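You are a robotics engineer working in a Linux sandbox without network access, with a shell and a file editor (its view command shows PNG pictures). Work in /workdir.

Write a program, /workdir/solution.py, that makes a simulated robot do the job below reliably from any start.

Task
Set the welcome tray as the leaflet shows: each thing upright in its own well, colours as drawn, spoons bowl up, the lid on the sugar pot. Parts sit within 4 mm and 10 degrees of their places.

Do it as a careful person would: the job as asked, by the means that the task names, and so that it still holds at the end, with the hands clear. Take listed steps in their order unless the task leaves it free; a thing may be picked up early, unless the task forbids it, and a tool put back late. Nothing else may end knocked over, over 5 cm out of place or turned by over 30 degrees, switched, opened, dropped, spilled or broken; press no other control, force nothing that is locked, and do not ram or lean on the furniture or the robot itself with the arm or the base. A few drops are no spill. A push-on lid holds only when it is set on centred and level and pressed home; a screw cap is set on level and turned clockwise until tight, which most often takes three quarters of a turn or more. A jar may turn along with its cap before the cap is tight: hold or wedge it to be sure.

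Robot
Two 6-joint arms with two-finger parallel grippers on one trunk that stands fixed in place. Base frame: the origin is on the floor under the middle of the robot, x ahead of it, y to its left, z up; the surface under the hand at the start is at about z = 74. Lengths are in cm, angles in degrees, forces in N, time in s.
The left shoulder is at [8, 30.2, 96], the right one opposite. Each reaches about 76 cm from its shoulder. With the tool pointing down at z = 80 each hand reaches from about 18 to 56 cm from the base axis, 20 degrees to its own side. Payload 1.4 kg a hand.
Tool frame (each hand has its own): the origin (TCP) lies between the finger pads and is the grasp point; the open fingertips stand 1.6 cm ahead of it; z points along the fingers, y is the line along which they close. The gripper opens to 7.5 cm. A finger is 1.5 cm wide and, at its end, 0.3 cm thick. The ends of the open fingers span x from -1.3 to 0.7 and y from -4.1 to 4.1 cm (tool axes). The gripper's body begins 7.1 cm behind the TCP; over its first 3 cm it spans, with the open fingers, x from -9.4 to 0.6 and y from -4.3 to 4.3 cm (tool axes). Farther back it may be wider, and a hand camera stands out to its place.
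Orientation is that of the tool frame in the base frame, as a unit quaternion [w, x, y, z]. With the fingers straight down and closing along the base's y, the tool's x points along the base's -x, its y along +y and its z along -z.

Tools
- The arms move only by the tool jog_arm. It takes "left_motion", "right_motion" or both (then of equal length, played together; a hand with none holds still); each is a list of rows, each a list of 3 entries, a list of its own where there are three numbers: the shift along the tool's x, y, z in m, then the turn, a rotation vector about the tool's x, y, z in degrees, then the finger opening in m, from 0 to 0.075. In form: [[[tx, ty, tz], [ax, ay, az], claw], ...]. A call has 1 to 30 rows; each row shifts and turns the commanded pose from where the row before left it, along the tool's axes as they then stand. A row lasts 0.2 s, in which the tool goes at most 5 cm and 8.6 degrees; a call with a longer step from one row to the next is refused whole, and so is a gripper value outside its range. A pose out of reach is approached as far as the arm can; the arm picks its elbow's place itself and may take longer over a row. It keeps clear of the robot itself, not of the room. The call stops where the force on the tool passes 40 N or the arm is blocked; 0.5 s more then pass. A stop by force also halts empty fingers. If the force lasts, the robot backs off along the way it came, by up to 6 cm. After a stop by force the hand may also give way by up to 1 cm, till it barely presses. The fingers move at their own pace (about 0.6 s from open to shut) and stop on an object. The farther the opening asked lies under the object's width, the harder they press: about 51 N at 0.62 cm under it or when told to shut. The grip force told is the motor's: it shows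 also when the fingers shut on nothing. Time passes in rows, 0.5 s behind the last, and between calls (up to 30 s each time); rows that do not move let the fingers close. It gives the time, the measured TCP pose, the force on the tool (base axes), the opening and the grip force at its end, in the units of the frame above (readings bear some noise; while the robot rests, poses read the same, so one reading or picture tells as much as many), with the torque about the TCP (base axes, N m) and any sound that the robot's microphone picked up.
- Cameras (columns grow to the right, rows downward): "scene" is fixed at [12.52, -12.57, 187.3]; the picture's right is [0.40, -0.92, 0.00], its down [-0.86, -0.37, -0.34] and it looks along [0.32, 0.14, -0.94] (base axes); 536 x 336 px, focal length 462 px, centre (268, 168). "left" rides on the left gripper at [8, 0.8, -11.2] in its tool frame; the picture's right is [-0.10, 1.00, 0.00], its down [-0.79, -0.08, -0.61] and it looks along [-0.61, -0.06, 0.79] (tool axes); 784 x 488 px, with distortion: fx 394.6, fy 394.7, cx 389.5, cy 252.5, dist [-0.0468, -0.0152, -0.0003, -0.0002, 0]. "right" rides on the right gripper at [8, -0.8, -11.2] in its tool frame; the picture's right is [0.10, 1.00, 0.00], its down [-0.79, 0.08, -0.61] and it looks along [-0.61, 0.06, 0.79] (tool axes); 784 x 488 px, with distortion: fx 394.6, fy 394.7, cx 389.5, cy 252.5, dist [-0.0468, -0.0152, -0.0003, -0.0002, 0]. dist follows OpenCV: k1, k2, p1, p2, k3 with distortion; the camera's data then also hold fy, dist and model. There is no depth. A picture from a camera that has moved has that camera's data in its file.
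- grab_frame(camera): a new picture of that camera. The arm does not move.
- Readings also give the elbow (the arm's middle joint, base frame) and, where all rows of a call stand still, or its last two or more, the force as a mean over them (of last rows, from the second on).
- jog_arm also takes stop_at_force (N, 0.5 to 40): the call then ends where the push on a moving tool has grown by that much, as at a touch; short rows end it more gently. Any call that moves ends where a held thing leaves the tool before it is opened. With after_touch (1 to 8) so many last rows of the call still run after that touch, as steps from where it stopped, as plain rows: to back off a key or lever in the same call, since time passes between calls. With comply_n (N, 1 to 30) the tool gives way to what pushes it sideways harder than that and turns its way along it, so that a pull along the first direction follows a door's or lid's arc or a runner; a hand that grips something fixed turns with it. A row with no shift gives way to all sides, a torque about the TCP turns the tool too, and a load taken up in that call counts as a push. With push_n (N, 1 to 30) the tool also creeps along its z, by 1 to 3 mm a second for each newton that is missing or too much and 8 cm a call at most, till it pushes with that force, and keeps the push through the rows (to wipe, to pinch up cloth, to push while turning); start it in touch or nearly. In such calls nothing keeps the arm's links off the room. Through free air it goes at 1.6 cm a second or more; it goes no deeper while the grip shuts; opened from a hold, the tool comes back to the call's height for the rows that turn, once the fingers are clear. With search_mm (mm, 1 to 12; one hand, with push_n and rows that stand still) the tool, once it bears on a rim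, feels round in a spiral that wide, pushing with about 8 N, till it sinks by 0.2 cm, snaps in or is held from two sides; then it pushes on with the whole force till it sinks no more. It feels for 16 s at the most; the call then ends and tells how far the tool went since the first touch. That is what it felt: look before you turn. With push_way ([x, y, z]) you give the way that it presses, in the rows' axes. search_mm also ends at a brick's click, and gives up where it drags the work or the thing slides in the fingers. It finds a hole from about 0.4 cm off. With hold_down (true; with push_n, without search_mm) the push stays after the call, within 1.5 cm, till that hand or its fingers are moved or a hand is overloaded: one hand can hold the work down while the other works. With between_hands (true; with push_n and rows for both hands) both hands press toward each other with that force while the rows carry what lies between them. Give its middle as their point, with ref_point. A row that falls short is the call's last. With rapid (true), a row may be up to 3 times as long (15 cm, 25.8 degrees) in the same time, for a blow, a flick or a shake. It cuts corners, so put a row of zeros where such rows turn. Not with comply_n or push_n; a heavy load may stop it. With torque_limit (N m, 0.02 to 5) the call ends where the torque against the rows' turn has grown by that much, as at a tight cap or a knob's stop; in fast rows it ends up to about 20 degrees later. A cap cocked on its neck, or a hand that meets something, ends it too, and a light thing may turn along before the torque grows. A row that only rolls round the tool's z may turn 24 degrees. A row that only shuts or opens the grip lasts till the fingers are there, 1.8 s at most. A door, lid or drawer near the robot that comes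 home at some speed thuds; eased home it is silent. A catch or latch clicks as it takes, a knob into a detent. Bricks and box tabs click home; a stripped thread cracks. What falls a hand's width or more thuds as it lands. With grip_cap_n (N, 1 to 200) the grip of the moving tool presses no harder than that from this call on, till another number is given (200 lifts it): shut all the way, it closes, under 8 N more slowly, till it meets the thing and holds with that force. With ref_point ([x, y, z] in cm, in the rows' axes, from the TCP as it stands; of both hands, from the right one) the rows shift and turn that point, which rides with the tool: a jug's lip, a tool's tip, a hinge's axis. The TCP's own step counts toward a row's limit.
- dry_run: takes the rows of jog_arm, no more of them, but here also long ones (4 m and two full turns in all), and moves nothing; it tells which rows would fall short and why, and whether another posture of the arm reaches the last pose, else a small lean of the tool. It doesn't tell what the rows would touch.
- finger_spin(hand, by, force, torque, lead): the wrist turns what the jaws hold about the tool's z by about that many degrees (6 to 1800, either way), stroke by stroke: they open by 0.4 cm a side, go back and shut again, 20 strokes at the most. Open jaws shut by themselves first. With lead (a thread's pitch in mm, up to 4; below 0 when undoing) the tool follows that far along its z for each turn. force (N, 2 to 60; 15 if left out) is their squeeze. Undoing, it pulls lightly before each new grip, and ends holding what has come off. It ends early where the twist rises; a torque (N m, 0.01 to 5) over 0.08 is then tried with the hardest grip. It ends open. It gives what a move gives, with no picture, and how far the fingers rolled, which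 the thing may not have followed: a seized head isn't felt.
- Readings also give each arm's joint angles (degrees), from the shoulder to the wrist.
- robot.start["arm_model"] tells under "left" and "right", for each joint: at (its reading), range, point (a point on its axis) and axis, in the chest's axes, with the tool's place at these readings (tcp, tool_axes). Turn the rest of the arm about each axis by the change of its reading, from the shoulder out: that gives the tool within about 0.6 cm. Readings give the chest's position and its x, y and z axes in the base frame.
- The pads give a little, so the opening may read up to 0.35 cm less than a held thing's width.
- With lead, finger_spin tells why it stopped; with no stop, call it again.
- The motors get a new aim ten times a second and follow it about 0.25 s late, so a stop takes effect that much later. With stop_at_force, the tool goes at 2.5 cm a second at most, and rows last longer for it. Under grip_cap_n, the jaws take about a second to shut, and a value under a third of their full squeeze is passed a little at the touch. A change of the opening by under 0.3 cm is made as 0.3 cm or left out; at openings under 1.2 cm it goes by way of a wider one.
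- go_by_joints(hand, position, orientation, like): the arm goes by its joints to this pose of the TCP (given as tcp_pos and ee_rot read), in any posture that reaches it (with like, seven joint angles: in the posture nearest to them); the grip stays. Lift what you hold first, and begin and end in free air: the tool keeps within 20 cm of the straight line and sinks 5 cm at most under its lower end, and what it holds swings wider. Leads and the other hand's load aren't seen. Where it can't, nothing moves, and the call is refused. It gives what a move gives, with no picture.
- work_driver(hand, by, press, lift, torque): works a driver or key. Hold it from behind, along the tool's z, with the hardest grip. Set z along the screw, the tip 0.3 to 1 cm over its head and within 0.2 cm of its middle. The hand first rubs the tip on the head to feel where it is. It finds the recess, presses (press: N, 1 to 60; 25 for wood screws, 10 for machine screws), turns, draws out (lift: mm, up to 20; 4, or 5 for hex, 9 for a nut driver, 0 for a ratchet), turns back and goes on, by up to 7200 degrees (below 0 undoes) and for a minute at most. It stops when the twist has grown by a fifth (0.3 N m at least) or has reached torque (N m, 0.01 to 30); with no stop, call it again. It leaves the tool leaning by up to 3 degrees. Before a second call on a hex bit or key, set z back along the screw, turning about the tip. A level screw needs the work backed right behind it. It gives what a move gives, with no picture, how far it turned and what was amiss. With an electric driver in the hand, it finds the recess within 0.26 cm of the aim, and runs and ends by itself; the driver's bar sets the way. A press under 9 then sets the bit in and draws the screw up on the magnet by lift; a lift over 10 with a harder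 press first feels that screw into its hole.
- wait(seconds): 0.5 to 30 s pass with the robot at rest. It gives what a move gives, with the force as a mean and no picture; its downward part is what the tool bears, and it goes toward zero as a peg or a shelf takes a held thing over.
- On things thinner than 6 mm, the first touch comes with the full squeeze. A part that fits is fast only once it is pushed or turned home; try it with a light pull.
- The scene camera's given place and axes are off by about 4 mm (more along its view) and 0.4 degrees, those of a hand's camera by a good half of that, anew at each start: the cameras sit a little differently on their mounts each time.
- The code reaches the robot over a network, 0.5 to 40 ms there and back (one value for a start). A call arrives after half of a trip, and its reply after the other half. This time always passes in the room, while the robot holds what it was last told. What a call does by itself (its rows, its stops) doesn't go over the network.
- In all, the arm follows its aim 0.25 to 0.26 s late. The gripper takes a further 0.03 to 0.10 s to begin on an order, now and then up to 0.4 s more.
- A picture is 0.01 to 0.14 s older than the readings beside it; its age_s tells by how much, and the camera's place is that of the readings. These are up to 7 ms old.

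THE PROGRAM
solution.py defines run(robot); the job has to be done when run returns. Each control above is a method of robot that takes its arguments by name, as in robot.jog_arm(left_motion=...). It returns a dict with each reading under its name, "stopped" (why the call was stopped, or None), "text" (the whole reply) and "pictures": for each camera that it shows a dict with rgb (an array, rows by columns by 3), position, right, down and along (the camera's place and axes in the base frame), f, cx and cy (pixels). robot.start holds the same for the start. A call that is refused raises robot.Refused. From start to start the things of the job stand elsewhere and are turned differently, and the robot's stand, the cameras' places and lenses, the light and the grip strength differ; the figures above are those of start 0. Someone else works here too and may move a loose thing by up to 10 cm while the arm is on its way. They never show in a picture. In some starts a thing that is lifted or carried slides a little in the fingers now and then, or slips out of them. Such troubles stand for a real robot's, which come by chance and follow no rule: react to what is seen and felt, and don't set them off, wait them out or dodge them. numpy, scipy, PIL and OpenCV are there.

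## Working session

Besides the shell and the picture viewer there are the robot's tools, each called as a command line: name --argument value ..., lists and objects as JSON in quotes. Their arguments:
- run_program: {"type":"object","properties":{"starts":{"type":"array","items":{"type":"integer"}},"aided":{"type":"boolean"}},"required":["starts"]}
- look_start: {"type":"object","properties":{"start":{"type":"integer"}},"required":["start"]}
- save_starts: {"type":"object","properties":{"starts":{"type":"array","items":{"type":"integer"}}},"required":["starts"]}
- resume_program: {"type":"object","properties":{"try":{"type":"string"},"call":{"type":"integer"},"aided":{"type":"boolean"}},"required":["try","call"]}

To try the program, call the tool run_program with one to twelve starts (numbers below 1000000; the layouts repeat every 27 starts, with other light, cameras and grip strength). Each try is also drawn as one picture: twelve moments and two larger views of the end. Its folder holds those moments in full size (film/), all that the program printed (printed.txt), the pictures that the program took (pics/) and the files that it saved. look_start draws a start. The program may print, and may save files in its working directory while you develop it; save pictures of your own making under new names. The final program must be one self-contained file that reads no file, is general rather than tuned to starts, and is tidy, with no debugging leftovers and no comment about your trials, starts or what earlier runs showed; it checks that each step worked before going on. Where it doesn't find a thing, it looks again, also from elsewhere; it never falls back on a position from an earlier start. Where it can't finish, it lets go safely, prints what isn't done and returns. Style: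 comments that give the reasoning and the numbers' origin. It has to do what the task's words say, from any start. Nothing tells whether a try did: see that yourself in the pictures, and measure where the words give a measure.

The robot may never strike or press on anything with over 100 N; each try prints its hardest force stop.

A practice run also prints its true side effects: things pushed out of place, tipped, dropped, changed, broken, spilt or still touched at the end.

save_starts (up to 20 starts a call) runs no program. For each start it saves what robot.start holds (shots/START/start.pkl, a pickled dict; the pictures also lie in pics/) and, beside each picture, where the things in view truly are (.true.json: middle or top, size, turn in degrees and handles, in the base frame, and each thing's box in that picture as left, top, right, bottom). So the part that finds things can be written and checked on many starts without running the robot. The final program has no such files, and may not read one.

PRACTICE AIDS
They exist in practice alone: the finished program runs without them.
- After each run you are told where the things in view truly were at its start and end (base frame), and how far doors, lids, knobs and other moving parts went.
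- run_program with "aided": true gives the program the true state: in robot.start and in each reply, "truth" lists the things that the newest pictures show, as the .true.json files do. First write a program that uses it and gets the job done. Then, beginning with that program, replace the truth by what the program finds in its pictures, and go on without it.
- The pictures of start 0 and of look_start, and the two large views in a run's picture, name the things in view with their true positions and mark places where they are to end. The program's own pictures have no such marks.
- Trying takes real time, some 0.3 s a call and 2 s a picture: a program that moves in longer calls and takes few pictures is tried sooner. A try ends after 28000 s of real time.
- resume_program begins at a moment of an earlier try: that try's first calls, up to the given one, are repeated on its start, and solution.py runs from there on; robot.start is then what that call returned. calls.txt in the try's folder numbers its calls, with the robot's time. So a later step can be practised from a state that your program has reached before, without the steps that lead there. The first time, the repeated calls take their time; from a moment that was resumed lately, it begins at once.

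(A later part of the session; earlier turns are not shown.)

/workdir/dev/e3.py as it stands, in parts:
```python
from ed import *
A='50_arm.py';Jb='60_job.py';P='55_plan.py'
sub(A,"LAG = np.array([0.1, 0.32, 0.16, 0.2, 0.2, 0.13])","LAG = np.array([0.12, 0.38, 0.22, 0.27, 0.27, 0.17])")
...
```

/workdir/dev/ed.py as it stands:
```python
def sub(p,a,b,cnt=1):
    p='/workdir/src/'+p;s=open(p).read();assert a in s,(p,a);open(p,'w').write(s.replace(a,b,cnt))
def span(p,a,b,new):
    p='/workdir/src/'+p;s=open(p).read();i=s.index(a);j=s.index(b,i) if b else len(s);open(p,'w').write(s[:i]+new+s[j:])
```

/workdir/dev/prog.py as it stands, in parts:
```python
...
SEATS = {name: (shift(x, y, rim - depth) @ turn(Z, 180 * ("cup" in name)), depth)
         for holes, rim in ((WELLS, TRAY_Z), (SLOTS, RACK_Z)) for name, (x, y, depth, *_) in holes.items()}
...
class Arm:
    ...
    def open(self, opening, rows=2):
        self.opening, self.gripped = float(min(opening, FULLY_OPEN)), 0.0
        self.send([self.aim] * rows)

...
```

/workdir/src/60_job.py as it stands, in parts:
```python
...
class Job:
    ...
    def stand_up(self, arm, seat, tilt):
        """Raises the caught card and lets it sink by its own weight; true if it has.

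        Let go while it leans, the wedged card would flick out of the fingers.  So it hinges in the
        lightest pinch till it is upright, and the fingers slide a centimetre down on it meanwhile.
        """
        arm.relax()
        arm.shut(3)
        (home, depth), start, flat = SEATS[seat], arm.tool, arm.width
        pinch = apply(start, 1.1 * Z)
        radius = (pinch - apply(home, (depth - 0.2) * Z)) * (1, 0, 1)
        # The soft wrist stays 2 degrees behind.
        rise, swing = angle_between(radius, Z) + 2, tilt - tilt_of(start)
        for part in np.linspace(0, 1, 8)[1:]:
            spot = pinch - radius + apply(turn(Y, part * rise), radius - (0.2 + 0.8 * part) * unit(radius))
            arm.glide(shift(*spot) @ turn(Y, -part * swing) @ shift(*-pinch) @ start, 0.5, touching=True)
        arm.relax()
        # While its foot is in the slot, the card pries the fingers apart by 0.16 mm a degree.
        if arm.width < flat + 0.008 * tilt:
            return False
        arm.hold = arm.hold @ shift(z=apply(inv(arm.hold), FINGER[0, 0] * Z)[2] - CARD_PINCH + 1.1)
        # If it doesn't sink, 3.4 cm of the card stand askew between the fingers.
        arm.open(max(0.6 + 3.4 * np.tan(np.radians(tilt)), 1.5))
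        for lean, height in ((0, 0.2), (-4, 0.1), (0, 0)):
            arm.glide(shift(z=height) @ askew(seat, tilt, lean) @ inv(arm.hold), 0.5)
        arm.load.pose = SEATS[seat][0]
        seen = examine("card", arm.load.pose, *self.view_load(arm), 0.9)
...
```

```bash
cd /workdir; grep -v "glide\|pic " runs/056_start22/log.txt | cut -c1-170 | head -220
```

```text
 428 ===== card cpu 4
 430 PICK card right [  8.86 -36.74  80.83] lean 0 w0.2 site [ 0.   0.  10.1] [ -12.   60.  -44.   60.    3. -101.]
 441   shut (9.0,) 0.37 12.9
 442      cc aim [  7.52 -36.98  86.26] is [  8.26 -37.09  86.27] w 0.34 f 12.8
 443      cc aim [  8.15 -36.97  86.75] is [  8.31 -37.    86.29] w 0.34 f 12.1
 444      cc aim [  8.76 -36.97  86.95] is [  8.3  -36.96  86.22] w 0.34 f 12.5
 445      cc aim [  9.36 -36.97  87.06] is [  8.39 -36.95  86.33] w 0.34 f 11.8
 446      cc aim [  9.96 -36.97  87.37] is [  8.39 -36.91  86.32] w 0.34 f 11.6
 447      cc aim [ 10.55 -36.97  87.58] is [  8.58 -36.9   86.46] w 0.37 f 12.2
 448      cc aim [  7.72 -36.97  86.59] is [  8.14 -37.01  86.53] w 0.34 f 8.8
 449      cc aim [  8.05 -36.97  87.03] is [  8.14 -36.97  86.61] w 0.31 f 8.5
 450      cc aim [  8.66 -36.97  87.29] is [  8.13 -36.91  86.53] w 0.31 f 8.5
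 451      cc aim [  9.26 -36.97  87.4 ] is [  8.17 -36.85  86.79] w 0.34 f 9.5
 452      cc aim [  7.43 -36.97  86.93] is [  7.47 -37.02  87.  ] w 0.2 f 9.2
 453      cc aim [  7.43 -36.97  87.51] is [  7.33 -36.89  87.02] w 0.17 f 8.5
 454      cc aim [  8.04 -36.97  87.72] is [  7.32 -36.83  87.23] w 0.17 f 8.7
 455      cc aim [  7.35 -36.97  87.76] is [  7.1  -36.94  87.27] w 0.17 f 7.7
 456      cc aim [  7.96 -36.97  87.98] is [  7.33 -36.97  87.66] w 0.17 f 9.1
 457      cc aim [  7.43 -36.97  88.18] is [  7.3  -36.96  87.89] w 0.17 f 7.7
 458      cc aim [  7.4  -36.97  88.41] is [  7.44 -36.94  88.41] w 0.17 f 8.4
 459   shut (40.0,) 0.1 31.4
 463   witness dist 44 angle 50 slant 75 cpu 1.2
 463  PUT [10.25  2.   75.8 ] 1.6 lean 36 [ 31.  64. -44.  40. -17. -63.]
 464      cc aim [0.35 0.4  1.5 ] is [0.1  0.44 1.19] w 0.1 f 30.8
 466   load  s0.85 w0.1 dh [0.05 0.01 0.18 0.04 1.93 0.  ] foot [10.49  2.28 78.9 ] 
 466      cc seen [0.13 0.29 1.13] [  4.06 -26.58  -1.23]
 467      cc aim [0.35 0.4  0.8 ] is [0.26 0.3  0.64] w 0.1 f 32.2
 468      cc aim [0.35 0.4  0.4 ] is [0.4  0.47 0.5 ] w 0.1 f 31.7
 469      cc aim [ 0.35  0.4  -0.6 ] is [ 0.53  0.52 -0.1 ] w 0.1 f 31.2
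 470      cc aim [ 0.35  0.4  -0.7 ] is [ 0.55  0.54 -0.1 ] w 0.1 f 31.6
 471      cc aim [-0.71  0.4  -1.08] is [ 0.11  0.69 -0.14] w 0.1 f 31.2
 472      cc aim [ 0.11  0.4  -0.74] is [ 0.05  0.4  -0.5 ] w 0.1 f 31.6
 473      cc aim [ 0.11  0.4  -1.1 ] is [ 0.06  0.39 -0.51] w 0.1 f 31.7
 474      cc aim [ 0.06 -1.2  -0.51] is [ 0.07 -0.06 -0.49] w 0.1 f 31.6
 475      cc aim [ 0.06 -1.2  -0.36] is [ 0.08 -0.23 -0.35] w 0.1 f 31.5
 476      cc aim [ 0.06 -0.3  -0.95] is [ 0.08 -0.11 -0.42] w 0.1 f 31.7
 478   load  s0.82 w0.1 dh [ 0.01  0.   -0.04  0.05  0.31  0.11] foot [10.36  1.9  77.57] 
 478      cc seen [ 0.03 -0.06 -0.4 ] [  6.64 -27.19  -1.42]
 480   shut (3,) 0.17 7.5
 481      cc aim [ 0.96 -0.08 -0.3 ] is [ 0.42 -0.04 -0.26] w 0.2 f 6.9
 482      cc aim [ 1.81 -0.08 -0.08] is [ 0.76 -0.03 -0.17] w 0.24 f 7.1
 483      cc aim [ 2.66 -0.08  0.09] is [ 1.5  -0.    0.09] w 0.34 f 7.1
 484      cc aim [ 3.5  -0.08  0.23] is [2.48 0.15 0.35] w 0.48 f 7.6
 485      cc aim [ 4.34 -0.08  0.32] is [3.51 0.18 0.47] w 0.61 f 6.0
 486      cc aim [ 5.16 -0.08  0.36] is [4.34 0.22 0.39] w 0.71 f 7.0
 487      cc aim [ 5.96 -0.08  0.37] is [4.97 0.28 0.07] w 0.75 f 6.7
 490      cc aim [5.68 0.   0.41] is [5.67 0.22 0.75] w 3.03 f 0.1
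 491      cc aim [6.36 0.   0.29] is [ 6.39 -0.02  0.49] w 3.03 f 0.1
 492      cc aim [5.68 0.   0.21] is [ 5.65 -0.24 -0.19] w 3.03 f 0.1
 494   slotfit [ 0.06  0.    0.11 -0.38  2.12 -0.95] card s0.80
 494  DOWN True [0.06 0.   0.11]
 500   confirm card True card c-0.01 s0.74 d0.07 [10.54  2.03 81.1 ] 
 500      cardpose [ 0.04  0.01  0.05 -0.28  2.68 -0.96]
 502 ===== again
 504 PICK card right [10.54  2.03 81.1 ] lean -15 w0.2 site [ 0.   0.  10.1] [ 17.  62. -43.  48.   9. 106.]
 515   shut (9.0,) 0.58 12.9
 516      cc aim [ 1.55  0.21 -1.56] is [ 2.44  0.23 -1.51] w 0.58 f 11.3
 517      cc aim [ 2.3   0.21 -1.  ] is [ 2.43  0.16 -1.56] w 0.54 f 11.2
 518      cc aim [ 3.14  0.21 -0.72] is [ 2.49  0.08 -1.59] w 0.54 f 10.7
 519      cc aim [ 3.97  0.21 -0.45] is [ 2.57 -0.01 -1.56] w 0.54 f 10.8
 520      cc aim [ 4.79  0.21 -0.08] is [ 2.71 -0.07 -1.46] w 0.58 f 12.1
 521      cc aim [5.6  0.21 0.35] is [ 2.76 -0.12 -1.54] w 0.58 f 12.4
 522      cc aim [6.41 0.21 0.62] is [ 3.15 -0.12 -1.26] w 0.65 f 12.4
 523      cc aim [7.2  0.21 1.19] is [ 3.6  -0.12 -1.17] w 0.71 f 12.7
 524      cc aim [7.98 0.21 1.53] is [ 4.56 -0.07 -0.98] w 0.95 f 13.1
 525      cc aim [ 2.92  0.21 -1.1 ] is [ 2.63  0.09 -1.42] w 0.54 f 8.8
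 526      cc aim [ 2.39  0.21 -0.93] is [ 2.52  0.14 -1.38] w 0.54 f 8.1
 527      cc aim [ 3.22  0.21 -0.57] is [ 2.54  0.11 -1.32] w 0.54 f 8.0
 528      cc aim [ 4.05  0.21 -0.18] is [ 2.67  0.03 -1.13] w 0.54 f 8.3
 529      cc aim [ 1.23  0.21 -1.19] is [ 2.22  0.25 -1.21] w 0.51 f 6.8
 530      cc aim [ 2.01  0.21 -0.7 ] is [ 2.28  0.14 -1.2 ] w 0.51 f 6.9
 531      cc aim [ 2.85  0.21 -0.42] is [ 2.36  0.08 -1.15] w 0.51 f 6.5
 532      cc aim [ 3.68  0.21 -0.09] is [ 2.5   0.01 -0.98] w 0.51 f 6.6
 533      cc aim [ 1.08  0.21 -1.01] is [ 2.14  0.08 -1.12] w 0.51 f 5.9
 534      cc aim [ 1.96  0.21 -0.58] is [ 2.18  0.05 -1.11] w 0.51 f 6.9
 535      cc aim [ 2.8   0.21 -0.31] is [ 2.31 -0.06 -0.93] w 0.51 f 5.7
 536      cc aim [3.63 0.21 0.18] is [ 2.51 -0.04 -0.63] w 0.51 f 5.8
 537      cc aim [ 1.14  0.21 -0.65] is [ 1.69  0.08 -0.72] w 0.41 f 8.8
 538      cc aim [ 1.58  0.21 -0.18] is [ 1.87 -0.07 -0.46] w 0.37 f 5.2
 539      cc aim [ 0.65  0.21 -0.45] is [ 1.84  0.11 -0.12] w 0.24 f 4.8
 540      cc aim [1.74 0.21 0.4 ] is [ 1.9   0.05 -0.02] w 0.2 f 5.3
 541      cc aim [2.58 0.22 0.78] is [ 2.26 -0.04  0.4 ] w 0.24 f 5.1
 542      cc aim [1.01 0.22 0.38] is [ 1.13 -0.04  0.56] w 0.14 f 8.4
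 543      cc aim [1.11 0.22 1.11] is [ 1.26 -0.04  1.3 ] w 0.14 f 8.3
 544   shut (40.0,) 0.07 58.5
 548   witness dist 34 angle 51 slant 72 cpu 1.3
 548  PUT [10.25  2.   75.8 ] 1.6 lean 22 [ 17.  61. -41.  46.   9. 106.]
 549      cc aim [0.35 0.4  1.5 ] is [0.53 0.38 1.38] w 0.07 f 58.9
 551   load SLID s0.91 w0.07 dh [-0.08 -0.03  1.04  0.79  0.35 -0.09] foot [11.08  2.68 78.28] 
 551      cc seen [0.79 0.71 0.38] [  6.07 -15.95  -0.14]
 551  DOWN None [0.83 0.68 2.48]
 557   witness dist 45 angle 49 slant 73 cpu 1.4
 557  PUT [10.25  2.   75.8 ] 1.6 lean 20 [ 17.  61. -43.  50.   9. 107.]
 558      cc aim [0.35 0.4  1.5 ] is [0.24 0.53 1.27] w 0.07 f 58.0
 560   load  s0.91 w0.07 dh [-0.06  0.01  0.18  0.06 -0.09  0.03] foot [10.62  2.48 78.91] 
 560      cc seen [0.28 0.5  1.07] [  5.28 -14.63  -0.6 ]
 561      cc aim [0.35 0.4  0.8 ] is [0.24 0.3  0.7 ] w 0.07 f 58.0
 562      cc aim [0.35 0.4  0.4 ] is [0.37 0.46 0.49] w 0.07 f 58.5
 563      cc aim [ 0.35  0.4  -0.6 ] is [ 0.68  0.43 -0.14] w 0.07 f 57.4
 564      cc aim [ 0.35  0.4  -0.74] is [ 0.63  0.5  -0.17] w 0.07 f 57.5
 565      cc aim [-0.74  0.4  -0.82] is [-0.21  0.47 -0.38] w 0.07 f 57.4
 566      cc aim [-0.21  0.4  -0.98] is [-0.14  0.49 -0.73] w 0.07 f 58.1
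 567      cc aim [-0.21  0.4  -1.33] is [ 0.05  0.5  -0.79] w 0.07 f 57.7
 568      cc aim [ 0.05 -1.2  -0.79] is [ 0.07 -0.11 -0.52] w 0.07 f 58.0
 569      cc aim [ 0.05 -1.2  -0.64] is [ 0.05 -0.2  -0.4 ] w 0.07 f 57.9
 570      cc aim [ 0.05 -0.3  -1.  ] is [ 0.17 -0.01 -0.56] w 0.07 f 57.8
 572   load  s0.89 w0.07 dh [-0.04  0.09 -0.04 -0.51 -0.56 -0.55] foot [10.62  1.83 77.49] 
 572      cc seen [ 0.32 -0.14 -0.42] [  6.29 -15.85  -0.29]
 574   shut (3,) 0.07 57.9
 575      cc aim [ 0.92 -0.09 -0.7 ] is [ 0.73 -0.16 -0.5 ] w 0.07 f 58.3
 576 PRINT the card slipped out of the fingers
 580 ===== card cpu 18
 580 SEARCH ['card']
 592   confirm orange jam True  c0.72 s0.82 d0.13  err[ 0.05  0.01 -0.  ] tilt 0/0
 592   confirm gold capsule True  c0.66 s1.00 d0.12  err[0.01 0.06 0.  ] tilt 0/0
 592   confirm cup True  c0.71 s0.90 d0.06  err[-0.11 -0.03  0.  ] tilt 0/0
 592 SEARCHED, missing []
 592 ===== again
 594 PICK card right [10.61  2.04 81.05] lean -15 w0.2 site [ 0.   0.  10.1] [ 17.  62. -43.  48.   9. 106.]
 605   shut (9.0,) 0.71 6.3
 606      cc aim [ 2.11 -0.02 -1.31] is [ 2.44  0.04 -1.32] w 0.54 f 13.9
 607      cc aim [ 2.48 -0.02 -0.82] is [ 2.44 -0.03 -1.31] w 0.54 f 12.5
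 608      cc aim [ 3.31 -0.02 -0.5 ] is [ 2.52 -0.01 -1.3 ] w 0.54 f 12.4
 609      cc aim [ 4.14 -0.02 -0.19] is [ 2.58 -0.15 -1.26] w 0.54 f 11.6
 610      cc aim [ 4.95 -0.02  0.25] is [ 2.7  -0.17 -1.19] w 0.54 f 12.6
 611      cc aim [ 5.76 -0.02  0.63] is [ 2.92 -0.17 -1.05] w 0.58 f 12.7
 612      cc aim [ 1.59 -0.02 -1.12] is [ 2.35  0.07 -1.28] w 0.54 f 12.0
 613      cc aim [ 2.31 -0.02 -0.79] is [ 2.37  0.   -1.19] w 0.54 f 11.0
 614      cc aim [ 3.14 -0.02 -0.37] is [ 2.4  -0.04 -1.2 ] w 0.54 f 11.3
 615      cc aim [ 3.97 -0.02 -0.06] is [ 2.59 -0.2  -1.06] w 0.54 f 11.5
 616      cc aim [ 1.38 -0.02 -1.11] is [ 2.28 -0.04 -1.28] w 0.54 f 11.0
 617      cc aim [ 2.28 -0.02 -0.76] is [ 2.36 -0.11 -1.16] w 0.54 f 11.3
 618      cc aim [ 3.11 -0.02 -0.33] is [ 2.48 -0.07 -1.05] w 0.54 f 11.3
 619      cc aim [ 1.27 -0.02 -1.09] is [ 2.17  0.02 -1.32] w 0.54 f 11.1
 620      cc aim [ 2.2  -0.02 -0.79] is [ 2.37 -0.07 -1.15] w 0.54 f 10.9
 621      cc aim [ 1.18 -0.02 -1.2 ] is [ 2.23  0.   -1.2 ] w 0.54 f 10.9
 622      cc aim [ 2.23 -0.02 -0.69] is [ 2.33 -0.13 -1.09] w 0.54 f 10.5
 623      cc aim [ 3.07 -0.02 -0.25] is [ 2.41 -0.14 -1.09] w 0.54 f 10.5
 624      cc aim [ 3.89 -0.02  0.01] is [ 2.45 -0.13 -1.08] w 0.54 f 10.6
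 625      cc aim [ 4.71 -0.02  0.38] is [ 2.54 -0.25 -1.11] w 0.54 f 11.5
 626      cc aim [ 5.52 -0.02  0.67] is [ 3.07 -0.22 -0.76] w 0.61 f 13.1
 627      cc aim [ 1.77 -0.02 -0.82] is [ 2.23 -0.04 -1.1 ] w 0.54 f 8.4
 628      cc aim [ 2.31 -0.02 -0.58] is [ 2.27 -0.03 -1.03] w 0.54 f 8.3
 629      cc aim [ 3.15 -0.02 -0.19] is [ 2.4  -0.13 -0.91] w 0.51 f 7.7
 630      cc aim [ 1.14 -0.02 -0.95] is [ 2.15 -0.05 -1.09] w 0.51 f 8.0
 631      cc aim [ 2.16 -0.02 -0.56] is [ 2.29 -0.06 -0.93] w 0.51 f 7.8
 632      cc aim [ 1.07 -0.02 -0.97] is [ 2.11 -0.03 -1.11] w 0.51 f 7.7
 633      cc aim [ 2.1  -0.02 -0.59] is [ 2.23 -0.07 -0.99] w 0.51 f 8.1
 634      cc aim [ 2.93 -0.02 -0.2 ] is [ 2.3  -0.16 -0.94] w 0.51 f 7.9
 635      cc aim [ 3.76 -0.01  0.17] is [ 2.37 -0.22 -0.93] w 0.51 f 8.8
 636      cc aim [ 4.58 -0.01  0.47] is [ 2.56 -0.22 -0.82] w 0.54 f 8.5
 637      cc aim [ 1.32 -0.02 -0.85] is [ 2.16 -0.17 -1.03] w 0.51 f 7.7
 638      cc aim [ 2.14 -0.02 -0.5 ] is [ 2.19 -0.02 -1.  ] w 0.51 f 7.9
 639      cc aim [ 2.98 -0.02 -0.19] is [ 2.31 -0.04 -0.76] w 0.51 f 7.3
 640      cc aim [ 1.1  -0.01 -0.79] is [ 2.1  -0.04 -0.95] w 0.51 f 7.0
 641      cc aim [ 2.13 -0.01 -0.42] is [ 2.15 -0.07 -0.94] w 0.51 f 7.5
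 642      cc aim [ 2.96 -0.01 -0.13] is [ 2.33 -0.19 -0.83] w 0.51 f 7.3
 643      cc aim [ 3.79 -0.01  0.27] is [ 2.36 -0.21 -0.82] w 0.51 f 7.1
 644      cc aim [ 4.61 -0.01  0.59] is [ 2.75 -0.17 -0.39] w 0.54 f 9.2
 645      cc aim [ 1.51 -0.01 -0.45] is [ 1.98 -0.04 -0.41] w 0.37 f 6.5
 646      cc aim [ 2.09 -0.01  0.11] is [ 2.12 -0.09 -0.28] w 0.34 f 5.5
 647      cc aim [ 2.92 -0.01  0.55] is [ 2.32 -0.13  0.22] w 0.37 f 6.0
 648      cc aim [ 1.17 -0.01  0.17] is [1.32 0.09 0.09] w 0.27 f 8.0
 649      cc aim [ 1.43 -0.01  0.6 ] is [ 1.39 -0.09  0.13] w 0.27 f 7.8
 650      cc aim [ 2.27 -0.01  0.95] is [ 1.47 -0.27  0.29] w 0.27 f 7.5
 651      cc aim [ 0.29 -0.01  0.3 ] is [ 0.9  -0.2   0.22] w 0.24 f 6.9
 652      cc aim [ 0.92 -0.01  0.78] is [ 0.85 -0.33  0.33] w 0.24 f 5.8
 653      cc aim [ 1.76 -0.01  1.18] is [ 1.86 -0.02  1.53] w 0.17 f 9.6
 654   shut (40.0,) 0.1 32.1
 658   witness dist 33 angle 44 slant 64 cpu 1.3
 658  PUT [10.25  2.   75.8 ] 1.6 lean 22 [ 17.  61. -41.  46.   8. 106.]
 659      cc aim [0.35 0.4  1.5 ] is [0.34 0.56 1.31] w 0.1 f 31.2
 661   load SLID s0.94 w0.1 dh [ 0.02  0.04  0.88  0.18  1.69 -0.18] foot [11.03  3.04 78.43] 
 661      cc seen [0.75 1.08 0.42] [  7.48 -16.27  -0.24]
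 661  DOWN None [0.78 1.04 2.63]
 667   witness dist 34 angle 43 slant 70 cpu 1.3
 667  PUT [10.25  2.   75.8 ] 1.6 lean 22 [ 18.  59. -40.  47.   7. 107.]
 668      cc aim [0.35 0.4  1.5 ] is [0.26 0.62 1.26] w 0.1 f 32.0
 670   load  s0.94 w0.1 dh [-0.04 -0.    0.03 -0.16 -0.28  0.17] foot [10.64  2.52 79.16] 
 670      cc seen [0.29 0.54 1.3 ] [  5.45 -16.47  -0.74]
 671      cc aim [0.35 0.4  0.8 ] is [0.3  0.42 0.85] w 0.1 f 31.3
 672      cc aim [0.35 0.4  0.4 ] is [0.26 0.42 0.45] w 0.1 f 31.5
 673      cc aim [ 0.35  0.4  -0.6 ] is [ 0.5   0.42 -0.18] w 0.1 f 32.1
 674      cc aim [ 0.35  0.4  -0.78] is [ 0.57  0.44 -0.24] w 0.1 f 32.6
 675      cc aim [-0.78  0.4  -0.91] is [-0.22  0.48 -0.38] w 0.1 f 32.2
 676      cc aim [-0.22  0.4  -0.98] is [-0.08  0.52 -0.77] w 0.1 f 32.4
 677      cc aim [-0.22  0.4  -1.37] is [ 0.04  0.5  -0.76] w 0.1 f 31.7
 678      cc aim [ 0.04 -1.2  -0.76] is [ 0.   -0.2  -0.59] w 0.1 f 31.8
 679      cc aim [ 0.04 -1.2  -0.61] is [ 0.04 -0.36 -0.26] w 0.1 f 32.0
 680      cc aim [ 0.04 -0.3  -0.86] is [ 0.17 -0.08 -0.24] w 0.1 f 31.5
 681      cc aim [ 0.17 -0.08  1.5 ] is [ 0.19 -0.09  1.38] w 0.1 f 31.5
 682      cc aim [0.35 0.4  1.5 ] is [0.49 0.33 1.8 ] w 0.1 f 31.8
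 684   load  s0.94 w0.1 dh [ 0.01 -0.02 -0.17  0.59  0.16 -0.24] foot [10.76  2.2  79.89] 
 684      cc seen [0.46 0.23 1.96] [  6.52 -16.21  -0.37]
 685      cc aim [0.35 0.4  0.8 ] is [0.31 0.34 0.72] w 0.1 f 31.9
 686      cc aim [0.35 0.4  0.4 ] is [0.31 0.26 0.33] w 0.1 f 31.7
 687      cc aim [ 0.35  0.4  -0.6 ] is [ 0.54  0.62 -0.11] w 0.1 f 32.1
 688      cc aim [ 0.35  0.4  -0.71] is [ 0.65  0.43 -0.07] w 0.1 f 31.7
 689      cc aim [-0.69  0.4  -0.75] is [ 0.06  0.57 -0.13] w 0.1 f 31.7
 690      cc aim [ 0.06  0.4  -0.73] is [-0.11  0.46 -0.56] w 0.1 f 31.6
 691      cc aim [ 0.06  0.4  -1.16] is [-0.01  0.49 -0.6 ] w 0.1 f 31.9
 692      cc aim [-0.01 -1.2  -0.6 ] is [-0.14 -0.03 -0.51] w 0.1 f 31.7
 693      cc aim [-0.01 -1.2  -0.45] is [-0.04 -0.14 -0.25] w 0.1 f 31.3
 694      cc aim [-0.01 -0.3  -0.85] is [ 0.    0.11 -0.23] w 0.1 f 31.8
 695      cc aim [0.   0.11 1.5 ] is [ 0.04 -0.04  1.34] w 0.1 f 32.2
 696      cc aim [0.35 0.4  1.5 ] is [0.54 0.22 1.7 ] w 0.1 f 31.6
 698   load  s0.91 w0.1 dh [-0.09  0.01  0.11 -0.27 -1.28  0.01] foot [11.02  1.99 79.45] 
 698      cc seen [0.62 0.01 1.65] [  4.68 -17.14  -1.35]
 699      cc aim [0.35 0.4  0.8 ] is [0.17 0.37 0.64] w 0.1 f 31.4
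 700      cc aim [0.35 0.4  0.4 ] is [0.2  0.45 0.57] w 0.1 f 31.8
 701      cc aim [ 0.35  0.4  -0.6 ] is [ 0.6   0.56 -0.12] w 0.1 f 31.1
 702      cc aim [ 0.35  0.4  -0.72] is [ 0.64  0.58 -0.11] w 0.1 f 31.8
 703      cc aim [-0.7   0.4  -0.78] is [ 0.11  0.62 -0.16] w 0.1 f 31.8
 704      cc aim [ 0.11  0.4  -0.76] is [-0.03  0.59 -0.76] w 0.1 f 31.9
 705      cc aim [ 0.11  0.4  -1.36] is [ 0.13  0.65 -0.71] w 0.1 f 32.0
 706      cc aim [ 0.13 -1.2  -0.71] is [ 0.15  0.14 -0.57] w 0.1 f 31.9
 707      cc aim [ 0.13 -1.2  -0.56] is [ 0.13 -0.17 -0.64] w 0.1 f 31.5
 708      cc aim [ 0.13 -0.3  -1.24] is [ 0.16  0.01 -0.67] w 0.1 f 32.2
 710   load  s0.93 w0.1 dh [-0.01  0.06 -0.08 -0.55 -0.57  0.02] foot [10.58  1.86 77.42] 
 710      cc seen [ 0.24 -0.11 -0.5 ] [  6.18 -17.1   -0.89]
```

```bash
cd /workdir; grep -v "glide\|pic " runs/056_start22/log.txt | cut -c1-170 | sed -n 221,400p | grep -v "cc aim.*f \(3[0-9]\|1[0-9]\)"; echo; grep -h "shut (40.0,) 0\.[0-9]* " runs/0[3-5]*/log.txt | awk '{print $4, int($5/5)*5}' | sort | uniq -c; grep -h "shut (9.0,) 0\.[01][0-9]* " runs/0[3-5]*/log.txt | awk '{print $4, int($5/5)*5}' | sort | uniq -c
```

```text
 712   shut (3,) 0.17 7.1
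 713      cc aim [ 0.89 -0.02 -0.67] is [ 0.81  0.2  -0.47] w 0.2 f 6.0
 714      cc aim [ 1.5  -0.02 -0.64] is [ 1.18  0.23 -0.46] w 0.2 f 7.6
 715      cc aim [ 2.1  -0.02 -0.63] is [ 1.84  0.34 -0.5 ] w 0.24 f 7.6
 716      cc aim [ 2.69 -0.02 -0.65] is [ 2.29  0.32 -0.59] w 0.27 f 7.0
 717      cc aim [ 3.27 -0.02 -0.67] is [ 2.72  0.37 -0.69] w 0.31 f 6.7
 718      cc aim [ 3.84 -0.02 -0.72] is [ 3.28  0.34 -0.86] w 0.34 f 6.9
 719      cc aim [ 4.4  -0.02 -0.78] is [ 3.91  0.44 -0.94] w 0.37 f 6.9
 722      cc aim [ 3.58  0.   -0.72] is [ 3.77  0.35 -0.45] w 1.97 f 0.0
 723      cc aim [ 4.26  0.   -0.85] is [ 4.4   0.19 -0.7 ] w 1.97 f 0.0
 724      cc aim [ 3.58  0.   -0.92] is [ 3.43 -0.04 -1.31] w 1.97 f 0.1
 726   slotfit [ 0.01  0.03  0.15 -0.02 -0.38 -0.08] card s0.61
 726  DOWN True [0.01 0.03 0.15]
 732   confirm card True card c-0.08 s0.97 d0.38 [10.56  1.99 81.02] 
 732      cardpose [-0.01 -0.01 -0.02  0.04  3.48  0.16]
 734 ===== again
 736 PICK card right [10.56  1.99 81.02] lean -15 w0.2 site [ 0.   0.  10.1] [ 17.  62. -43.  48.   9. 106.]
 747   shut (9.0,) 0.54 13.2
 759      cc aim [ 3.24  0.11 -1.12] is [ 2.91  0.27 -1.34] w 0.65 f 7.2
 760      cc aim [ 2.98  0.11 -0.56] is [ 2.46  0.12 -1.24] w 0.54 f 9.1
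 761      cc aim [3.8  0.11 0.1 ] is [ 2.49 -0.05 -1.15] w 0.54 f 9.4
 762      cc aim [ 1.33  0.11 -1.17] is [ 2.2   0.09 -1.31] w 0.54 f 9.2
 763      cc aim [ 2.42  0.11 -0.47] is [ 2.26  0.02 -1.07] w 0.54 f 8.0
 764      cc aim [ 1.1   0.11 -1.07] is [ 2.14  0.03 -1.24] w 0.54 f 9.1
 765      cc aim [ 2.28  0.11 -0.4 ] is [ 2.17 -0.05 -1.12] w 0.54 f 7.8
 766      cc aim [3.11 0.11 0.08] is [ 2.2  -0.24 -1.07] w 0.54 f 8.2
 767      cc aim [3.94 0.11 0.44] is [ 2.35 -0.26 -1.01] w 0.54 f 7.9
 768      cc aim [ 1.11  0.11 -1.  ] is [ 2.03 -0.16 -1.14] w 0.54 f 7.5
 769      cc aim [ 2.11  0.11 -0.26] is [ 2.08 -0.31 -1.01] w 0.54 f 7.5
 770      cc aim [2.95 0.11 0.17] is [ 2.14 -0.36 -0.85] w 0.54 f 7.5
 771      cc aim [ 0.95  0.11 -0.8 ] is [ 2.03 -0.34 -0.97] w 0.54 f 7.4
 772      cc aim [ 2.19  0.11 -0.08] is [ 2.07 -0.33 -0.86] w 0.51 f 7.1
 773      cc aim [3.03 0.11 0.39] is [ 2.15 -0.44 -0.84] w 0.51 f 7.2
 774      cc aim [3.86 0.11 0.7 ] is [ 2.42 -0.27  0.08] w 0.54 f 8.3
 775      cc aim [1.22 0.11 0.08] is [ 0.31 -0.16 -0.3 ] w 0.2 f 5.5
 776      cc aim [0.52 0.11 0.57] is [0.32 0.08 0.57] w 0.17 f 9.6
 777   shut (40.0,) 0.14 32.7
 781   witness dist 37 angle 49 slant 72 cpu 1.4
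 781  PUT [10.25  2.   75.8 ] 1.6 lean 22 [ 17.  61. -41.  46.   8. 106.]
 784   load  s0.92 w0.14 dh [ 0.07  0.04 -0.06 -0.02  2.98  0.01] foot [10.52  3.08 79.45] 
 784      cc seen [0.28 1.13 1.36] [  8.66 -16.41   0.03]
 796   load  s0.87 w0.14 dh [ 0.01 -0.06 -0.17  0.62  0.31  0.29] foot [10.24  1.94 77.49] 
 796      cc seen [-0.08 -0.02 -0.48] [  7.02 -15.8   -0.69]
 798   shut (3,) 0.17 6.2
 799      cc aim [ 0.52  0.06 -0.6 ] is [ 0.08  0.02 -0.47] w 0.2 f 6.8
 800      cc aim [ 1.09  0.06 -0.59] is [ 0.4   0.09 -0.47] w 0.2 f 5.8
 801      cc aim [ 1.65  0.06 -0.6 ] is [ 0.8  0.3 -0.5] w 0.27 f 6.1
 802      cc aim [ 2.2   0.06 -0.62] is [ 1.52  0.55 -0.65] w 0.37 f 6.5
 803      cc aim [ 2.74  0.06 -0.65] is [ 1.71  0.55 -0.66] w 0.41 f 7.5
 804      cc aim [ 3.27  0.06 -0.71] is [ 2.27  0.62 -0.85] w 0.51 f 6.2
 805      cc aim [ 3.79  0.06 -0.78] is [ 2.54  0.6  -1.01] w 0.54 f 6.6
 808      cc aim [ 3.58  0.   -0.72] is [ 3.66  0.01 -0.61] w 1.94 f 0.0
 809      cc aim [ 4.26  0.   -0.85] is [ 4.38  0.2  -0.71] w 1.94 f 0.1
 810      cc aim [ 3.58  0.   -0.92] is [ 3.43 -0.06 -1.53] w 1.94 f 0.0
 812   slotfit [ 0.01 -0.03  0.06  0.14  2.72 -0.81] card s0.70
 812  DOWN True [ 0.01 -0.03  0.06]
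 818   confirm card True card c-0.14 s0.93 d0.11 [10.61  1.98 81.11] 
 818      cardpose [0.05 0.   0.07 0.33 3.4  0.35]
 820 ===== again
 822 PICK card right [10.61  1.98 81.11] lean -15 w0.2 site [ 0.   0.  10.1] [ 17.  62. -43.  48.   9. 106.]
 833   shut (9.0,) 0.58 12.4
 842      cc aim [ 2.71 -0.08 -1.14] is [ 2.55  0.03 -1.45] w 0.58 f 8.9
 843      cc aim [ 2.75 -0.08 -0.94] is [ 2.62 -0.06 -1.39] w 0.58 f 8.8
 844      cc aim [ 3.59 -0.08 -0.56] is [ 2.7  -0.15 -1.28] w 0.58 f 8.8
 845      cc aim [ 1.58 -0.08 -1.35] is [ 2.44  0.07 -1.27] w 0.58 f 8.3
 846      cc aim [ 2.54 -0.08 -0.75] is [ 2.49 -0.08 -1.31] w 0.58 f 8.5
 847      cc aim [ 3.38 -0.08 -0.49] is [ 2.65 -0.12 -1.27] w 0.58 f 8.3
 848      cc aim [ 4.2  -0.08 -0.14] is [ 2.72 -0.2  -1.14] w 0.58 f 8.0
 849      cc aim [ 5.02 -0.08  0.32] is [ 2.87 -0.24 -1.13] w 0.58 f 8.9
 851      cc aim [ 2.06 -0.08 -1.01] is [ 2.43 -0.01 -1.21] w 0.54 f 7.7
 852      cc aim [ 2.49 -0.08 -0.71] is [ 2.43 -0.08 -1.23] w 0.54 f 7.2
 853      cc aim [ 3.33 -0.08 -0.41] is [ 2.51 -0.11 -1.18] w 0.54 f 7.2
 854      cc aim [ 4.15 -0.08 -0.05] is [ 2.63 -0.13 -1.1 ] w 0.54 f 7.1
 855      cc aim [ 4.97 -0.08  0.36] is [ 2.86 -0.13 -1.1 ] w 0.58 f 9.2
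 860      cc aim [ 3.43 -0.08 -1.02] is [ 2.97 -0.01 -1.27] w 0.61 f 5.3
 861      cc aim [ 2.97 -0.08 -0.5 ] is [ 2.51 -0.26 -1.14] w 0.54 f 8.6
 862      cc aim [ 3.79 -0.08  0.15] is [ 2.57 -0.3  -0.98] w 0.54 f 7.8
 863      cc aim [ 1.43 -0.08 -1.02] is [ 2.26 -0.22 -1.05] w 0.51 f 8.0
 864      cc aim [ 2.45 -0.08 -0.21] is [ 2.36 -0.26 -0.89] w 0.51 f 6.7
 865      cc aim [ 1.23 -0.08 -0.91] is [ 2.2  -0.21 -0.98] w 0.51 f 7.2
 866      cc aim [ 2.27 -0.08 -0.15] is [ 2.22 -0.32 -0.88] w 0.51 f 7.0
 867      cc aim [ 3.11 -0.07  0.29] is [ 2.27 -0.51 -0.72] w 0.51 f 5.7
 868      cc aim [ 1.13 -0.08 -0.7 ] is [ 2.05 -0.5  -0.9 ] w 0.51 f 6.7
 869      cc aim [ 2.18 -0.07 -0.01] is [ 2.12 -0.47 -0.82] w 0.51 f 6.4
 870      cc aim [ 3.02 -0.07  0.37] is [ 2.22 -0.57 -0.74] w 0.51 f 6.2
 871      cc aim [ 3.85 -0.07  0.74] is [ 2.54 -0.52 -0.32] w 0.51 f 7.3
 872      cc aim [ 1.36 -0.07 -0.32] is [ 1.81 -0.12 -0.56] w 0.41 f 8.0
 873      cc aim [ 1.95 -0.07  0.25] is [ 1.82 -0.23 -0.42] w 0.37 f 7.7
 874      cc aim [ 2.78 -0.07  0.74] is [ 1.95 -0.37 -0.38] w 0.37 f 7.9
 875      cc aim [ 3.62 -0.07  1.07] is [ 2.13 -0.35 -0.09] w 0.41 f 8.0
 876      cc aim [ 0.98 -0.07 -0.11] is [ 0.95 -0.29 -0.22] w 0.27 f 8.0
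 877      cc aim [ 1.21 -0.07  0.63] is [ 0.79 -0.35 -0.18] w 0.27 f 7.0
 878      cc aim [ 2.05 -0.07  1.02] is [ 0.92 -0.48 -0.03] w 0.24 f 7.1
 879      cc aim [-0.16 -0.07  0.04] is [ 0.48 -0.43 -0.18] w 0.24 f 6.0
 880      cc aim [ 0.68 -0.07  0.72] is [ 0.39 -0.51 -0.06] w 0.2 f 5.0
 882   shut (40.0,) 0.14 31.8
 886   witness dist 38 angle 52 slant 73 cpu 1.5
 886  PUT [10.25  2.   75.8 ] 1.6 lean 22 [ 17.  61. -40.  46.   9. 106.]
 889   load  s0.94 w0.14 dh [ 0.24  0.05  0.28  0.01  3.54 -0.09] foot [10.72  3.18 79.01] 
 889      cc seen [0.48 1.23 0.89] [  8.94 -16.69   0.13]
 900   load  s0.86 w0.14 dh [-0.02  0.15  0.02 -1.43  0.3  -0.38] foot [10.62  1.91 77.6 ] 
 900      cc seen [ 0.32 -0.06 -0.35] [  6.72 -18.13  -0.47]
 902   shut (3,) 0.17 6.9
 903      cc aim [ 1.02 -0.08 -0.03] is [ 0.9  -0.09  0.18] w 0.17 f 7.1
 904      cc aim [ 1.61 -0.08 -0.01] is [ 1.84 -0.08  0.35] w 0.17 f 7.2
 905      cc aim [ 2.19 -0.08 -0.01] is [ 2.1  -0.    0.04] w 0.17 f 6.5
 906      cc aim [ 2.77 -0.08 -0.02] is [ 2.76 -0.03  0.05] w 0.17 f 6.4
 907      cc aim [ 3.34 -0.08 -0.05] is [ 3.25 -0.01 -0.07] w 0.17 f 6.9
 908      cc aim [ 3.89 -0.08 -0.1 ] is [3.77 0.08 0.03] w 0.17 f 7.0
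 909      cc aim [ 4.44 -0.08 -0.16] is [4.25 0.17 0.06] w 0.17 f 7.1
 911   shut (9.0,) 0.17 7.3
 912      cc aim [4.27 0.28 0.98] is [4.25 0.33 1.03] w 0.17 f 6.8
 913      cc aim [4.24 0.28 1.54] is [4.2  0.33 1.62] w 0.17 f 7.0
 914      cc aim [4.12 0.28 2.12] is [4.17 0.33 2.17] w 0.17 f 6.4
 915      cc aim [4.13 0.28 2.67] is [4.25 0.32 2.99] w 0.17 f 6.6
 916   shut (40.0,) 0.14 31.0
 919   load  s0.95 w0.14 dh [-0.34 -0.17 -0.71  1.6   5.57  0.24] foot [10.08  2.38 79.84] 
 919      cc seen [-0.14  0.46  1.58] [ 10.95 -14.74   0.28]
 931   load  s0.88 w0.14 dh [ 0.02  0.13 -0.01 -1.24  1.02  0.03] foot [10.57  2.03 77.55] 
 931      cc seen [ 0.25  0.07 -0.49] [  7.75 -17.97  -0.89]
 933   shut (3,) 0.17 6.6
 934      cc aim [ 0.95  0.12 -0.38] is [ 0.56  0.11 -0.39] w 0.17 f 7.4
 935      cc aim [ 1.53  0.12 -0.36] is [ 0.89  0.2  -0.38] w 0.2 f 6.9

      1 0.07 50
      1 0.07 55
      1 0.08 50
      2 0.09 50
      4 0.1 30
      1 0.1 45
      4 0.1 50
      1 0.1 55
      6 0.11 50
      2 0.11 60
      2 0.12 25
      8 0.12 30
      1 0.12 35
      1 0.12 45
      3 0.12 50
      5 0.13 30
      2 0.13 35
      1 0.14 25
     10 0.14 30
      1 0.4 30
      1 0.4 35
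      1 0.0 30
      1 0.0 40
      1 0.09 50
      1 0.1 45
      1 0.11 55
      1 0.13 20
      2 0.15 10
      4 0.16 10
      1 0.16 5
      8 0.17 10
      2 0.17 5
```

```bash
cd /workdir/dev; cat > /tmp/e1.py <<'EOF'
from ed import *
sub('60_job.py','''        (home, depth), start, flat = SEATS[seat], arm.tool, arm.width
        pinch''','''        (home, depth), start, flat = SEATS[seat], arm.tool, arm.width
        # A grip on very little card passes for an empty one and stays hard; then the fingers have to be a fork.
        if arm.reply[arm.name + "_finger_force"] > 20:
            arm.open(1.2)
        pinch''')
sub('60_job.py','''        # While its foot is in the slot, the card pries the fingers apart by 0.16 mm a degree.
        if arm.width < flat + 0.008 * tilt:''','''        # If its foot has stayed in the slot, the card now pries the fingers apart by over 0.05 mm a degree.
        if arm.width < flat + 0.005 * tilt:''')
EOF
PYTHONPATH=.:$PYTHONPATH python /tmp/e1.py; cd ..; awk '$1>=379' runs/052_start24/log.txt | grep -v " pic " | cut -c1-190 | head -120
```

```text
 379 ===== milk cpu 113
 381 PICK milk right [ 1.43 22.79 79.81] lean 36 w4.2 site [0.  0.  4.9] [ 36.  61. -32.  26.  -1.   1.]
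 384   confirm milk True  c0.74 s0.90 d0.07  err[-0.02 -0.05 -0.  ] tilt 0/0
 387   confirm milk True  c0.70 s0.88 d0.03  err[-0.01 -0.03  0.02] tilt 0/0
 388    glide [-0.06 -0.01 -0.91] miss [ 0.   -0.07 -0.23] 0.4 
 389    glide [-0.    0.07 -4.79] miss [-0.   -0.    0.32] 0.4 
 390    glide [ 0.    0.   -1.12] miss [-0.02 -0.04  0.06] 0.2 
 391   shut (20.0,) 4.03 18.2
 392    glide [0. 0. 3.] miss [-0.36 -0.34 -0.72] 1.5 [ 1.   22.26 77.49]
 394 PRINT the right arm fell short
 395 PRINT milk: the right arm fell short
 396    glide [ 0.  0. -1.] miss [ 0.5  -0.16  0.87] 1.2 [  6.28 -14.28  81.92]
 398 SEARCH ['milk']
 410   confirm lid True  c0.36 s0.88 d0.27  
 410   confirm pot True  c0.48 s0.73 d0.09  
 410   confirm cup True  c0.55 s0.71 d0.11  err[-0.25  0.13  0.07] tilt 24/22
 410 SEARCHED, missing []
 412 PICK pot right [  2.47 -24.23  77.2 ] lean 24 w5.2 site [0. 0. 3.] [-14.  51. -13.  30.   7. -16.]
 415   confirm pot True  c0.09 s0.64 d0.09  
 415   confirm milk True  c0.42 s0.90 d0.07  err[-0.02  0.05  0.02] tilt 93/94
 418   confirm pot True  c0.17 s0.55 d0.14  
 418   confirm milk True  c0.32 s0.69 d0.09  err[ 0.06  0.08 -0.01] tilt 94/94
 419    glide [ 0.03 -0.07 -0.73] miss [-0.02  0.04 -0.14] 0.3 
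 420    glide [ 0.02 -0.04 -1.66] miss [ 0.03 -0.03  0.01] 0.2 
 421    glide [-0.03  0.03 -0.81] miss [0.05 0.02 0.06] 0.3 
 422   shut (20.0,) 5.09 20.2
 423    glide [0. 0. 3.] miss [-0.7   0.21 -1.03] 1.9 [  1.68 -23.94  77.16]
 425    glide [-0.02  0.    0.51] miss [-0.35  0.06 -0.51] 0.9 [  0.63 -23.77  76.81]
 426    glide [ 0.94 -0.06  0.8 ] miss [-0.57  0.07 -0.68] 1.4 [  1.05 -23.76  76.94]
 427    glide [ 1.15 -0.07  0.99] miss [-1.1   0.11 -0.93] 2.8 [  1.1  -23.72  77.  ]
 428    glide [ 0.02 -0.11  0.53] miss [-0.31  0.09 -0.38] 1.0 [  0.76 -23.74  77.14]
 429    glide [-0.06 -0.09  0.46] miss [-0.19  0.1  -0.38] 0.6 [  0.49 -23.72  77.22]
 430    glide [ 0.77 -0.1   0.71] miss [-0.35  0.06 -0.58] 1.0 [  0.97 -23.77  77.36]
 431    glide [-0.05 -0.06  0.49] miss [-0.38  0.06 -0.54] 0.9 [  0.49 -23.76  77.31]
 432    glide [ 0.96 -0.06  0.78] miss [-0.54  0.12 -0.5 ] 1.5 [  0.96 -23.72  77.59]
 433    glide [-0.05 -0.11  0.49] miss [-0.36  0.04 -0.44] 1.0 [  0.49 -23.79  77.64]
 434    glide [ 0.95 -0.04  0.78] miss [-0.49  0.13 -0.65] 1.5 [  1.   -23.71  77.77]
 435    glide [-0.09 -0.13  0.49] miss [-0.27  0.05 -0.54] 0.8 [  0.59 -23.79  77.72]
 436    glide [ 0.86 -0.05  0.77] miss [-0.46  0.05 -0.48] 1.5 [  1.03 -23.79  78.01]
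 437    glide [-0.13 -0.05  0.49] miss [-0.37  0.06 -0.58] 1.0 [  0.48 -23.77  77.92]
 438    glide [ 0.96 -0.06  0.78] miss [-0.41  0.05 -0.52] 1.3 [  1.09 -23.79  78.18]
 439    glide [-0.08 -0.05  0.51] miss [-0.24  0.04 -0.44] 0.7 [  0.72 -23.8   78.24]
 440    glide [ 0.83 -0.04  0.79] miss [-0.42  0.14 -0.42] 1.6 [  1.17 -23.69  78.62]
 441    glide [-0.18 -0.14  0.5 ] miss [-0.38  0.09 -0.68] 0.9 [  0.57 -23.74  78.43]
 442    glide [ 0.96 -0.09  0.8 ] miss [-0.34  0.11 -0.5 ] 1.0 [  1.26 -23.73  78.74]
 443    glide [ 0.92 -0.11  0.95] miss [-0.73  0.1  -0.72] 2.1 [  1.48 -23.73  78.97]
 444    glide [-0.07 -0.1   0.58] miss [-0.41 -0.03 -0.61] 1.1 [  0.93 -23.87  78.93]
 445    glide [0.99 0.03 0.9 ] miss [-0.48  0.05 -0.67] 1.6 [  1.5  -23.77  79.17]
 446   shut (20.0,) 5.09 20.1
 450   witness dist 49 angle 66 slant 64 cpu 1.1
 450  PUT [ -5.6 -23.4  75.2] 0 lean 24 [-14.  36.  16.  15.  -0.   1.]
 452   load  s0.72 w5.09 dh [ 0.04  0.01 -0.02 -0.2   0.11  0.01] foot [ -5.84 -23.27  77.11] 
 453    glide [ 0.21 -0.09 -0.91] miss [-0.17  0.09 -0.11] 0.6 [ -5.79 -23.29  76.08]
 454    glide [ 0.17 -0.09 -1.39] miss [-0.15  0.03  0.46] 0.3 [ -5.77 -23.36  75.16]
 455    glide [ 0.15 -0.03 -0.5 ] miss [-0.15  0.03  0.5 ] 0.2 [ -5.76 -23.36  75.16]
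 455  DOWN True [-0.16  0.04 -0.04]
 458    glide [0. 0. 3.] miss [ 0.21 -0.07  0.06] 0.7 
 461   confirm pot True  c0.32 s0.71 d0.06  
 465 PICK milk right [  7.31 -21.55  79.19] lean -39 w2.85 site [0.   0.   8.55] [-28.  75. -46.  51.  43.  71.]
 468   confirm milk False  c-0.66 s0.25 d0.45  err[1.66 0.38 1.09] tilt 94/111
 468 PRINT milk: the milk is not where it was
 469 SEARCH ['milk']
 481   confirm lid True  c0.55 s0.93 d0.06  
 481   confirm pot True  c0.45 s0.70 d0.06  
 481   confirm cup True  c0.68 s0.93 d0.35  err[-0.15 -0.15 -0.11] tilt 23/22
 481 SEARCHED, missing []
 483 PICK milk right [  5.94 -20.23  78.42] lean 1 w2.85 site [0.   0.   8.55] [  2.  54. -19.  36.  -4. -76.]
 486   confirm milk True  c0.47 s0.57 d0.49  err[0.03 1.42 0.63] tilt 74/111
 489   confirm milk True  c0.58 s0.60 d0.13  err[-0.06  1.37  0.72] tilt 75/111
 490    glide [-1.35 -0.01 -0.75] miss [ 0.03 -0.04 -0.14] 0.6 
 491    glide [ 0.8  -0.13 -1.94] miss [-0.22  0.01 -0.02] 0.2 
 492    glide [ 0.52 -0.07 -0.72] miss [-0.11  0.02  0.12] 0.1 
 493    glide [ 0.11 -0.02 -0.12] miss [-0.05  0.04 -0.04] 0.2 
 494   shut (20.0,) 0.0 29.9
 494 PRINT milk: the fingers shut at 0.0 cm on the milk
 496 SEARCH ['milk']
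 508   confirm pot True  c0.46 s0.70 d0.01  
 508   confirm cup True  c0.69 s0.86 d0.16  err[-0.18 -0.02 -0.03] tilt 24/22
 508 SEARCHED, missing []
 510 PICK milk right [  5.4  -22.35  78.05] lean 23 w4.2 site [0. 0. 4.] [-13.  46.   3.  13.  23. -91.]
 513   confirm milk True  c0.69 s0.93 d0.42  err[-0.18 -0.32  0.32] tilt 109/110
 513   confirm pot True  c0.25 s0.57 d0.04  
 516   confirm milk True  c0.75 s0.87 d0.14  err[-0.17 -0.19  0.28] tilt 106/110
 516   confirm pot True  c0.22 s0.60 d0.09  
 517    glide [-2.27  0.45 -1.57] miss [-0.14 -0.08 -0.4 ] 0.6 
 518    glide [ 1.88 -0.26 -2.88] miss [-0.13  0.    0.02] 0.4 
 519    glide [ 0.51 -0.07 -0.72] miss [-0.04  0.02 -0.07] 0.1 
 520   shut (20.0,) 4.07 16.2
 521    glide [0. 0. 3.] miss [-0.38  0.08 -0.81] 1.4 [  5.2  -18.03  81.77]
 525   witness dist 37 angle 41 slant 70 cpu 1.4
 525  PUT [-14.33 -18.4   77.3 ] 0 lean -0 [-10.  31.  24.  36.  -1.  51.]
 527   load  s0.85 w4.07 dh [-0.19  0.01  0.29  0.11 -2.7   0.17] foot [-14.03 -18.67  79.37] err[-0.04  0.06  0.13] tilt 93/94
 528    glide [-0.29  0.23 -0.85] miss [-0.07  0.06 -0.14] 0.5 [-14.42 -18.35  78.18]
 529    glide [ 0.07 -0.06 -1.36] miss [0.05 0.07 0.62] 0.3 [-14.27 -18.33  77.43]
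 530    glide [-0.05 -0.07 -0.49] miss [0.05 0.05 0.5 ] 0.3 [-14.28 -18.35  77.43]
 530  DOWN True [0.05 0.05 0.13]
 533    glide [0.06 0.04 3.  ] miss [-0.03  0.02 -0.09] 0.1 
 536   confirm milk True  c0.57 s0.85 d0.32  err[-0.11  0.06  0.04] tilt 90/90
 540 PICK milk right [-16.26 -14.27  77.34] lean -35 w4.2 site [0.  0.  4.9] [ 23.  30.  46.  12. -35. -99.]
 543   confirm milk True  c0.53 s0.76 d0.05  err[-0.07  0.05 -0.  ] tilt 90/90
 543   confirm lid True  c0.68 s0.83 d0.08  
 546   confirm milk True  c0.63 s0.72 d0.01  err[-0.07  0.06  0.  ] tilt 90/90
 546   confirm lid True  c0.76 s0.80 d0.01  
 546 PRINT milk: the milk needs another grip
 549 PICK milk right [-16.22 -14.27  77.3 ] lean 55 w4.2 site [0.  0.  4.9] [ 19.  25.  51.   0. -53.  72.]
 555   confirm milk True  c0.52 s0.86 d0.03  err[-0.04  0.04  0.01] tilt 90/90
 555   confirm lid True  c0.20 s0.66 d0.25  
 556    glide [-0.09 -0.11 -0.63] miss [-0.09  0.03  0.01] 0.3 
 557    glide [ 0.15  0.01 -2.65] miss [ 0.04  0.02 -0.02] 0.3 
 558    glide [-0.02 -0.01 -0.78] miss [ 0.    0.05 -0.04] 0.3 
 559   shut (20.0,) 4.03 17.0
 560    glide [0. 0. 3.] miss [-0.11  0.01 -0.29] 0.7 [-14.05 -18.3   79.97]
 564   witness dist 40 angle 64 slant 66 cpu 1.4
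 564  PUT [  6.05 -14.2   75.8 ] 1.6 lean -35 [-15.  59. -21.  43.  34. 107.]
 566   load  s0.84 w4.03 dh [ 0.04  0.03 -0.03  0.09  0.22 -0.08] foot [  5.92 -14.26  79.23] err[-0.   -0.09  0.03] tilt 1/1
 567    glide [ 0.1   0.01 -0.83] miss [-0.02  0.01  0.53] 0.4 [  6.05 -14.19  78.93]
 568    glide [ 0.02 -0.01 -1.03] miss [0.09 0.13 0.99] 0.9 [  6.2  -14.02  78.89]
 569    glide [-0.09 -0.13 -1.24] miss [0.18 0.06 1.21] 1.2 [  6.32 -14.07  78.86]
 570    glide [-0.18 -0.06 -1.96] miss [0.33 0.17 1.91] 2.0 [  6.52 -13.89  78.82]
 571    glide [-0.33 -0.17 -1.  ] miss [0.34 0.19 1.04] 2.0 [  6.53 -13.88  78.86]
```

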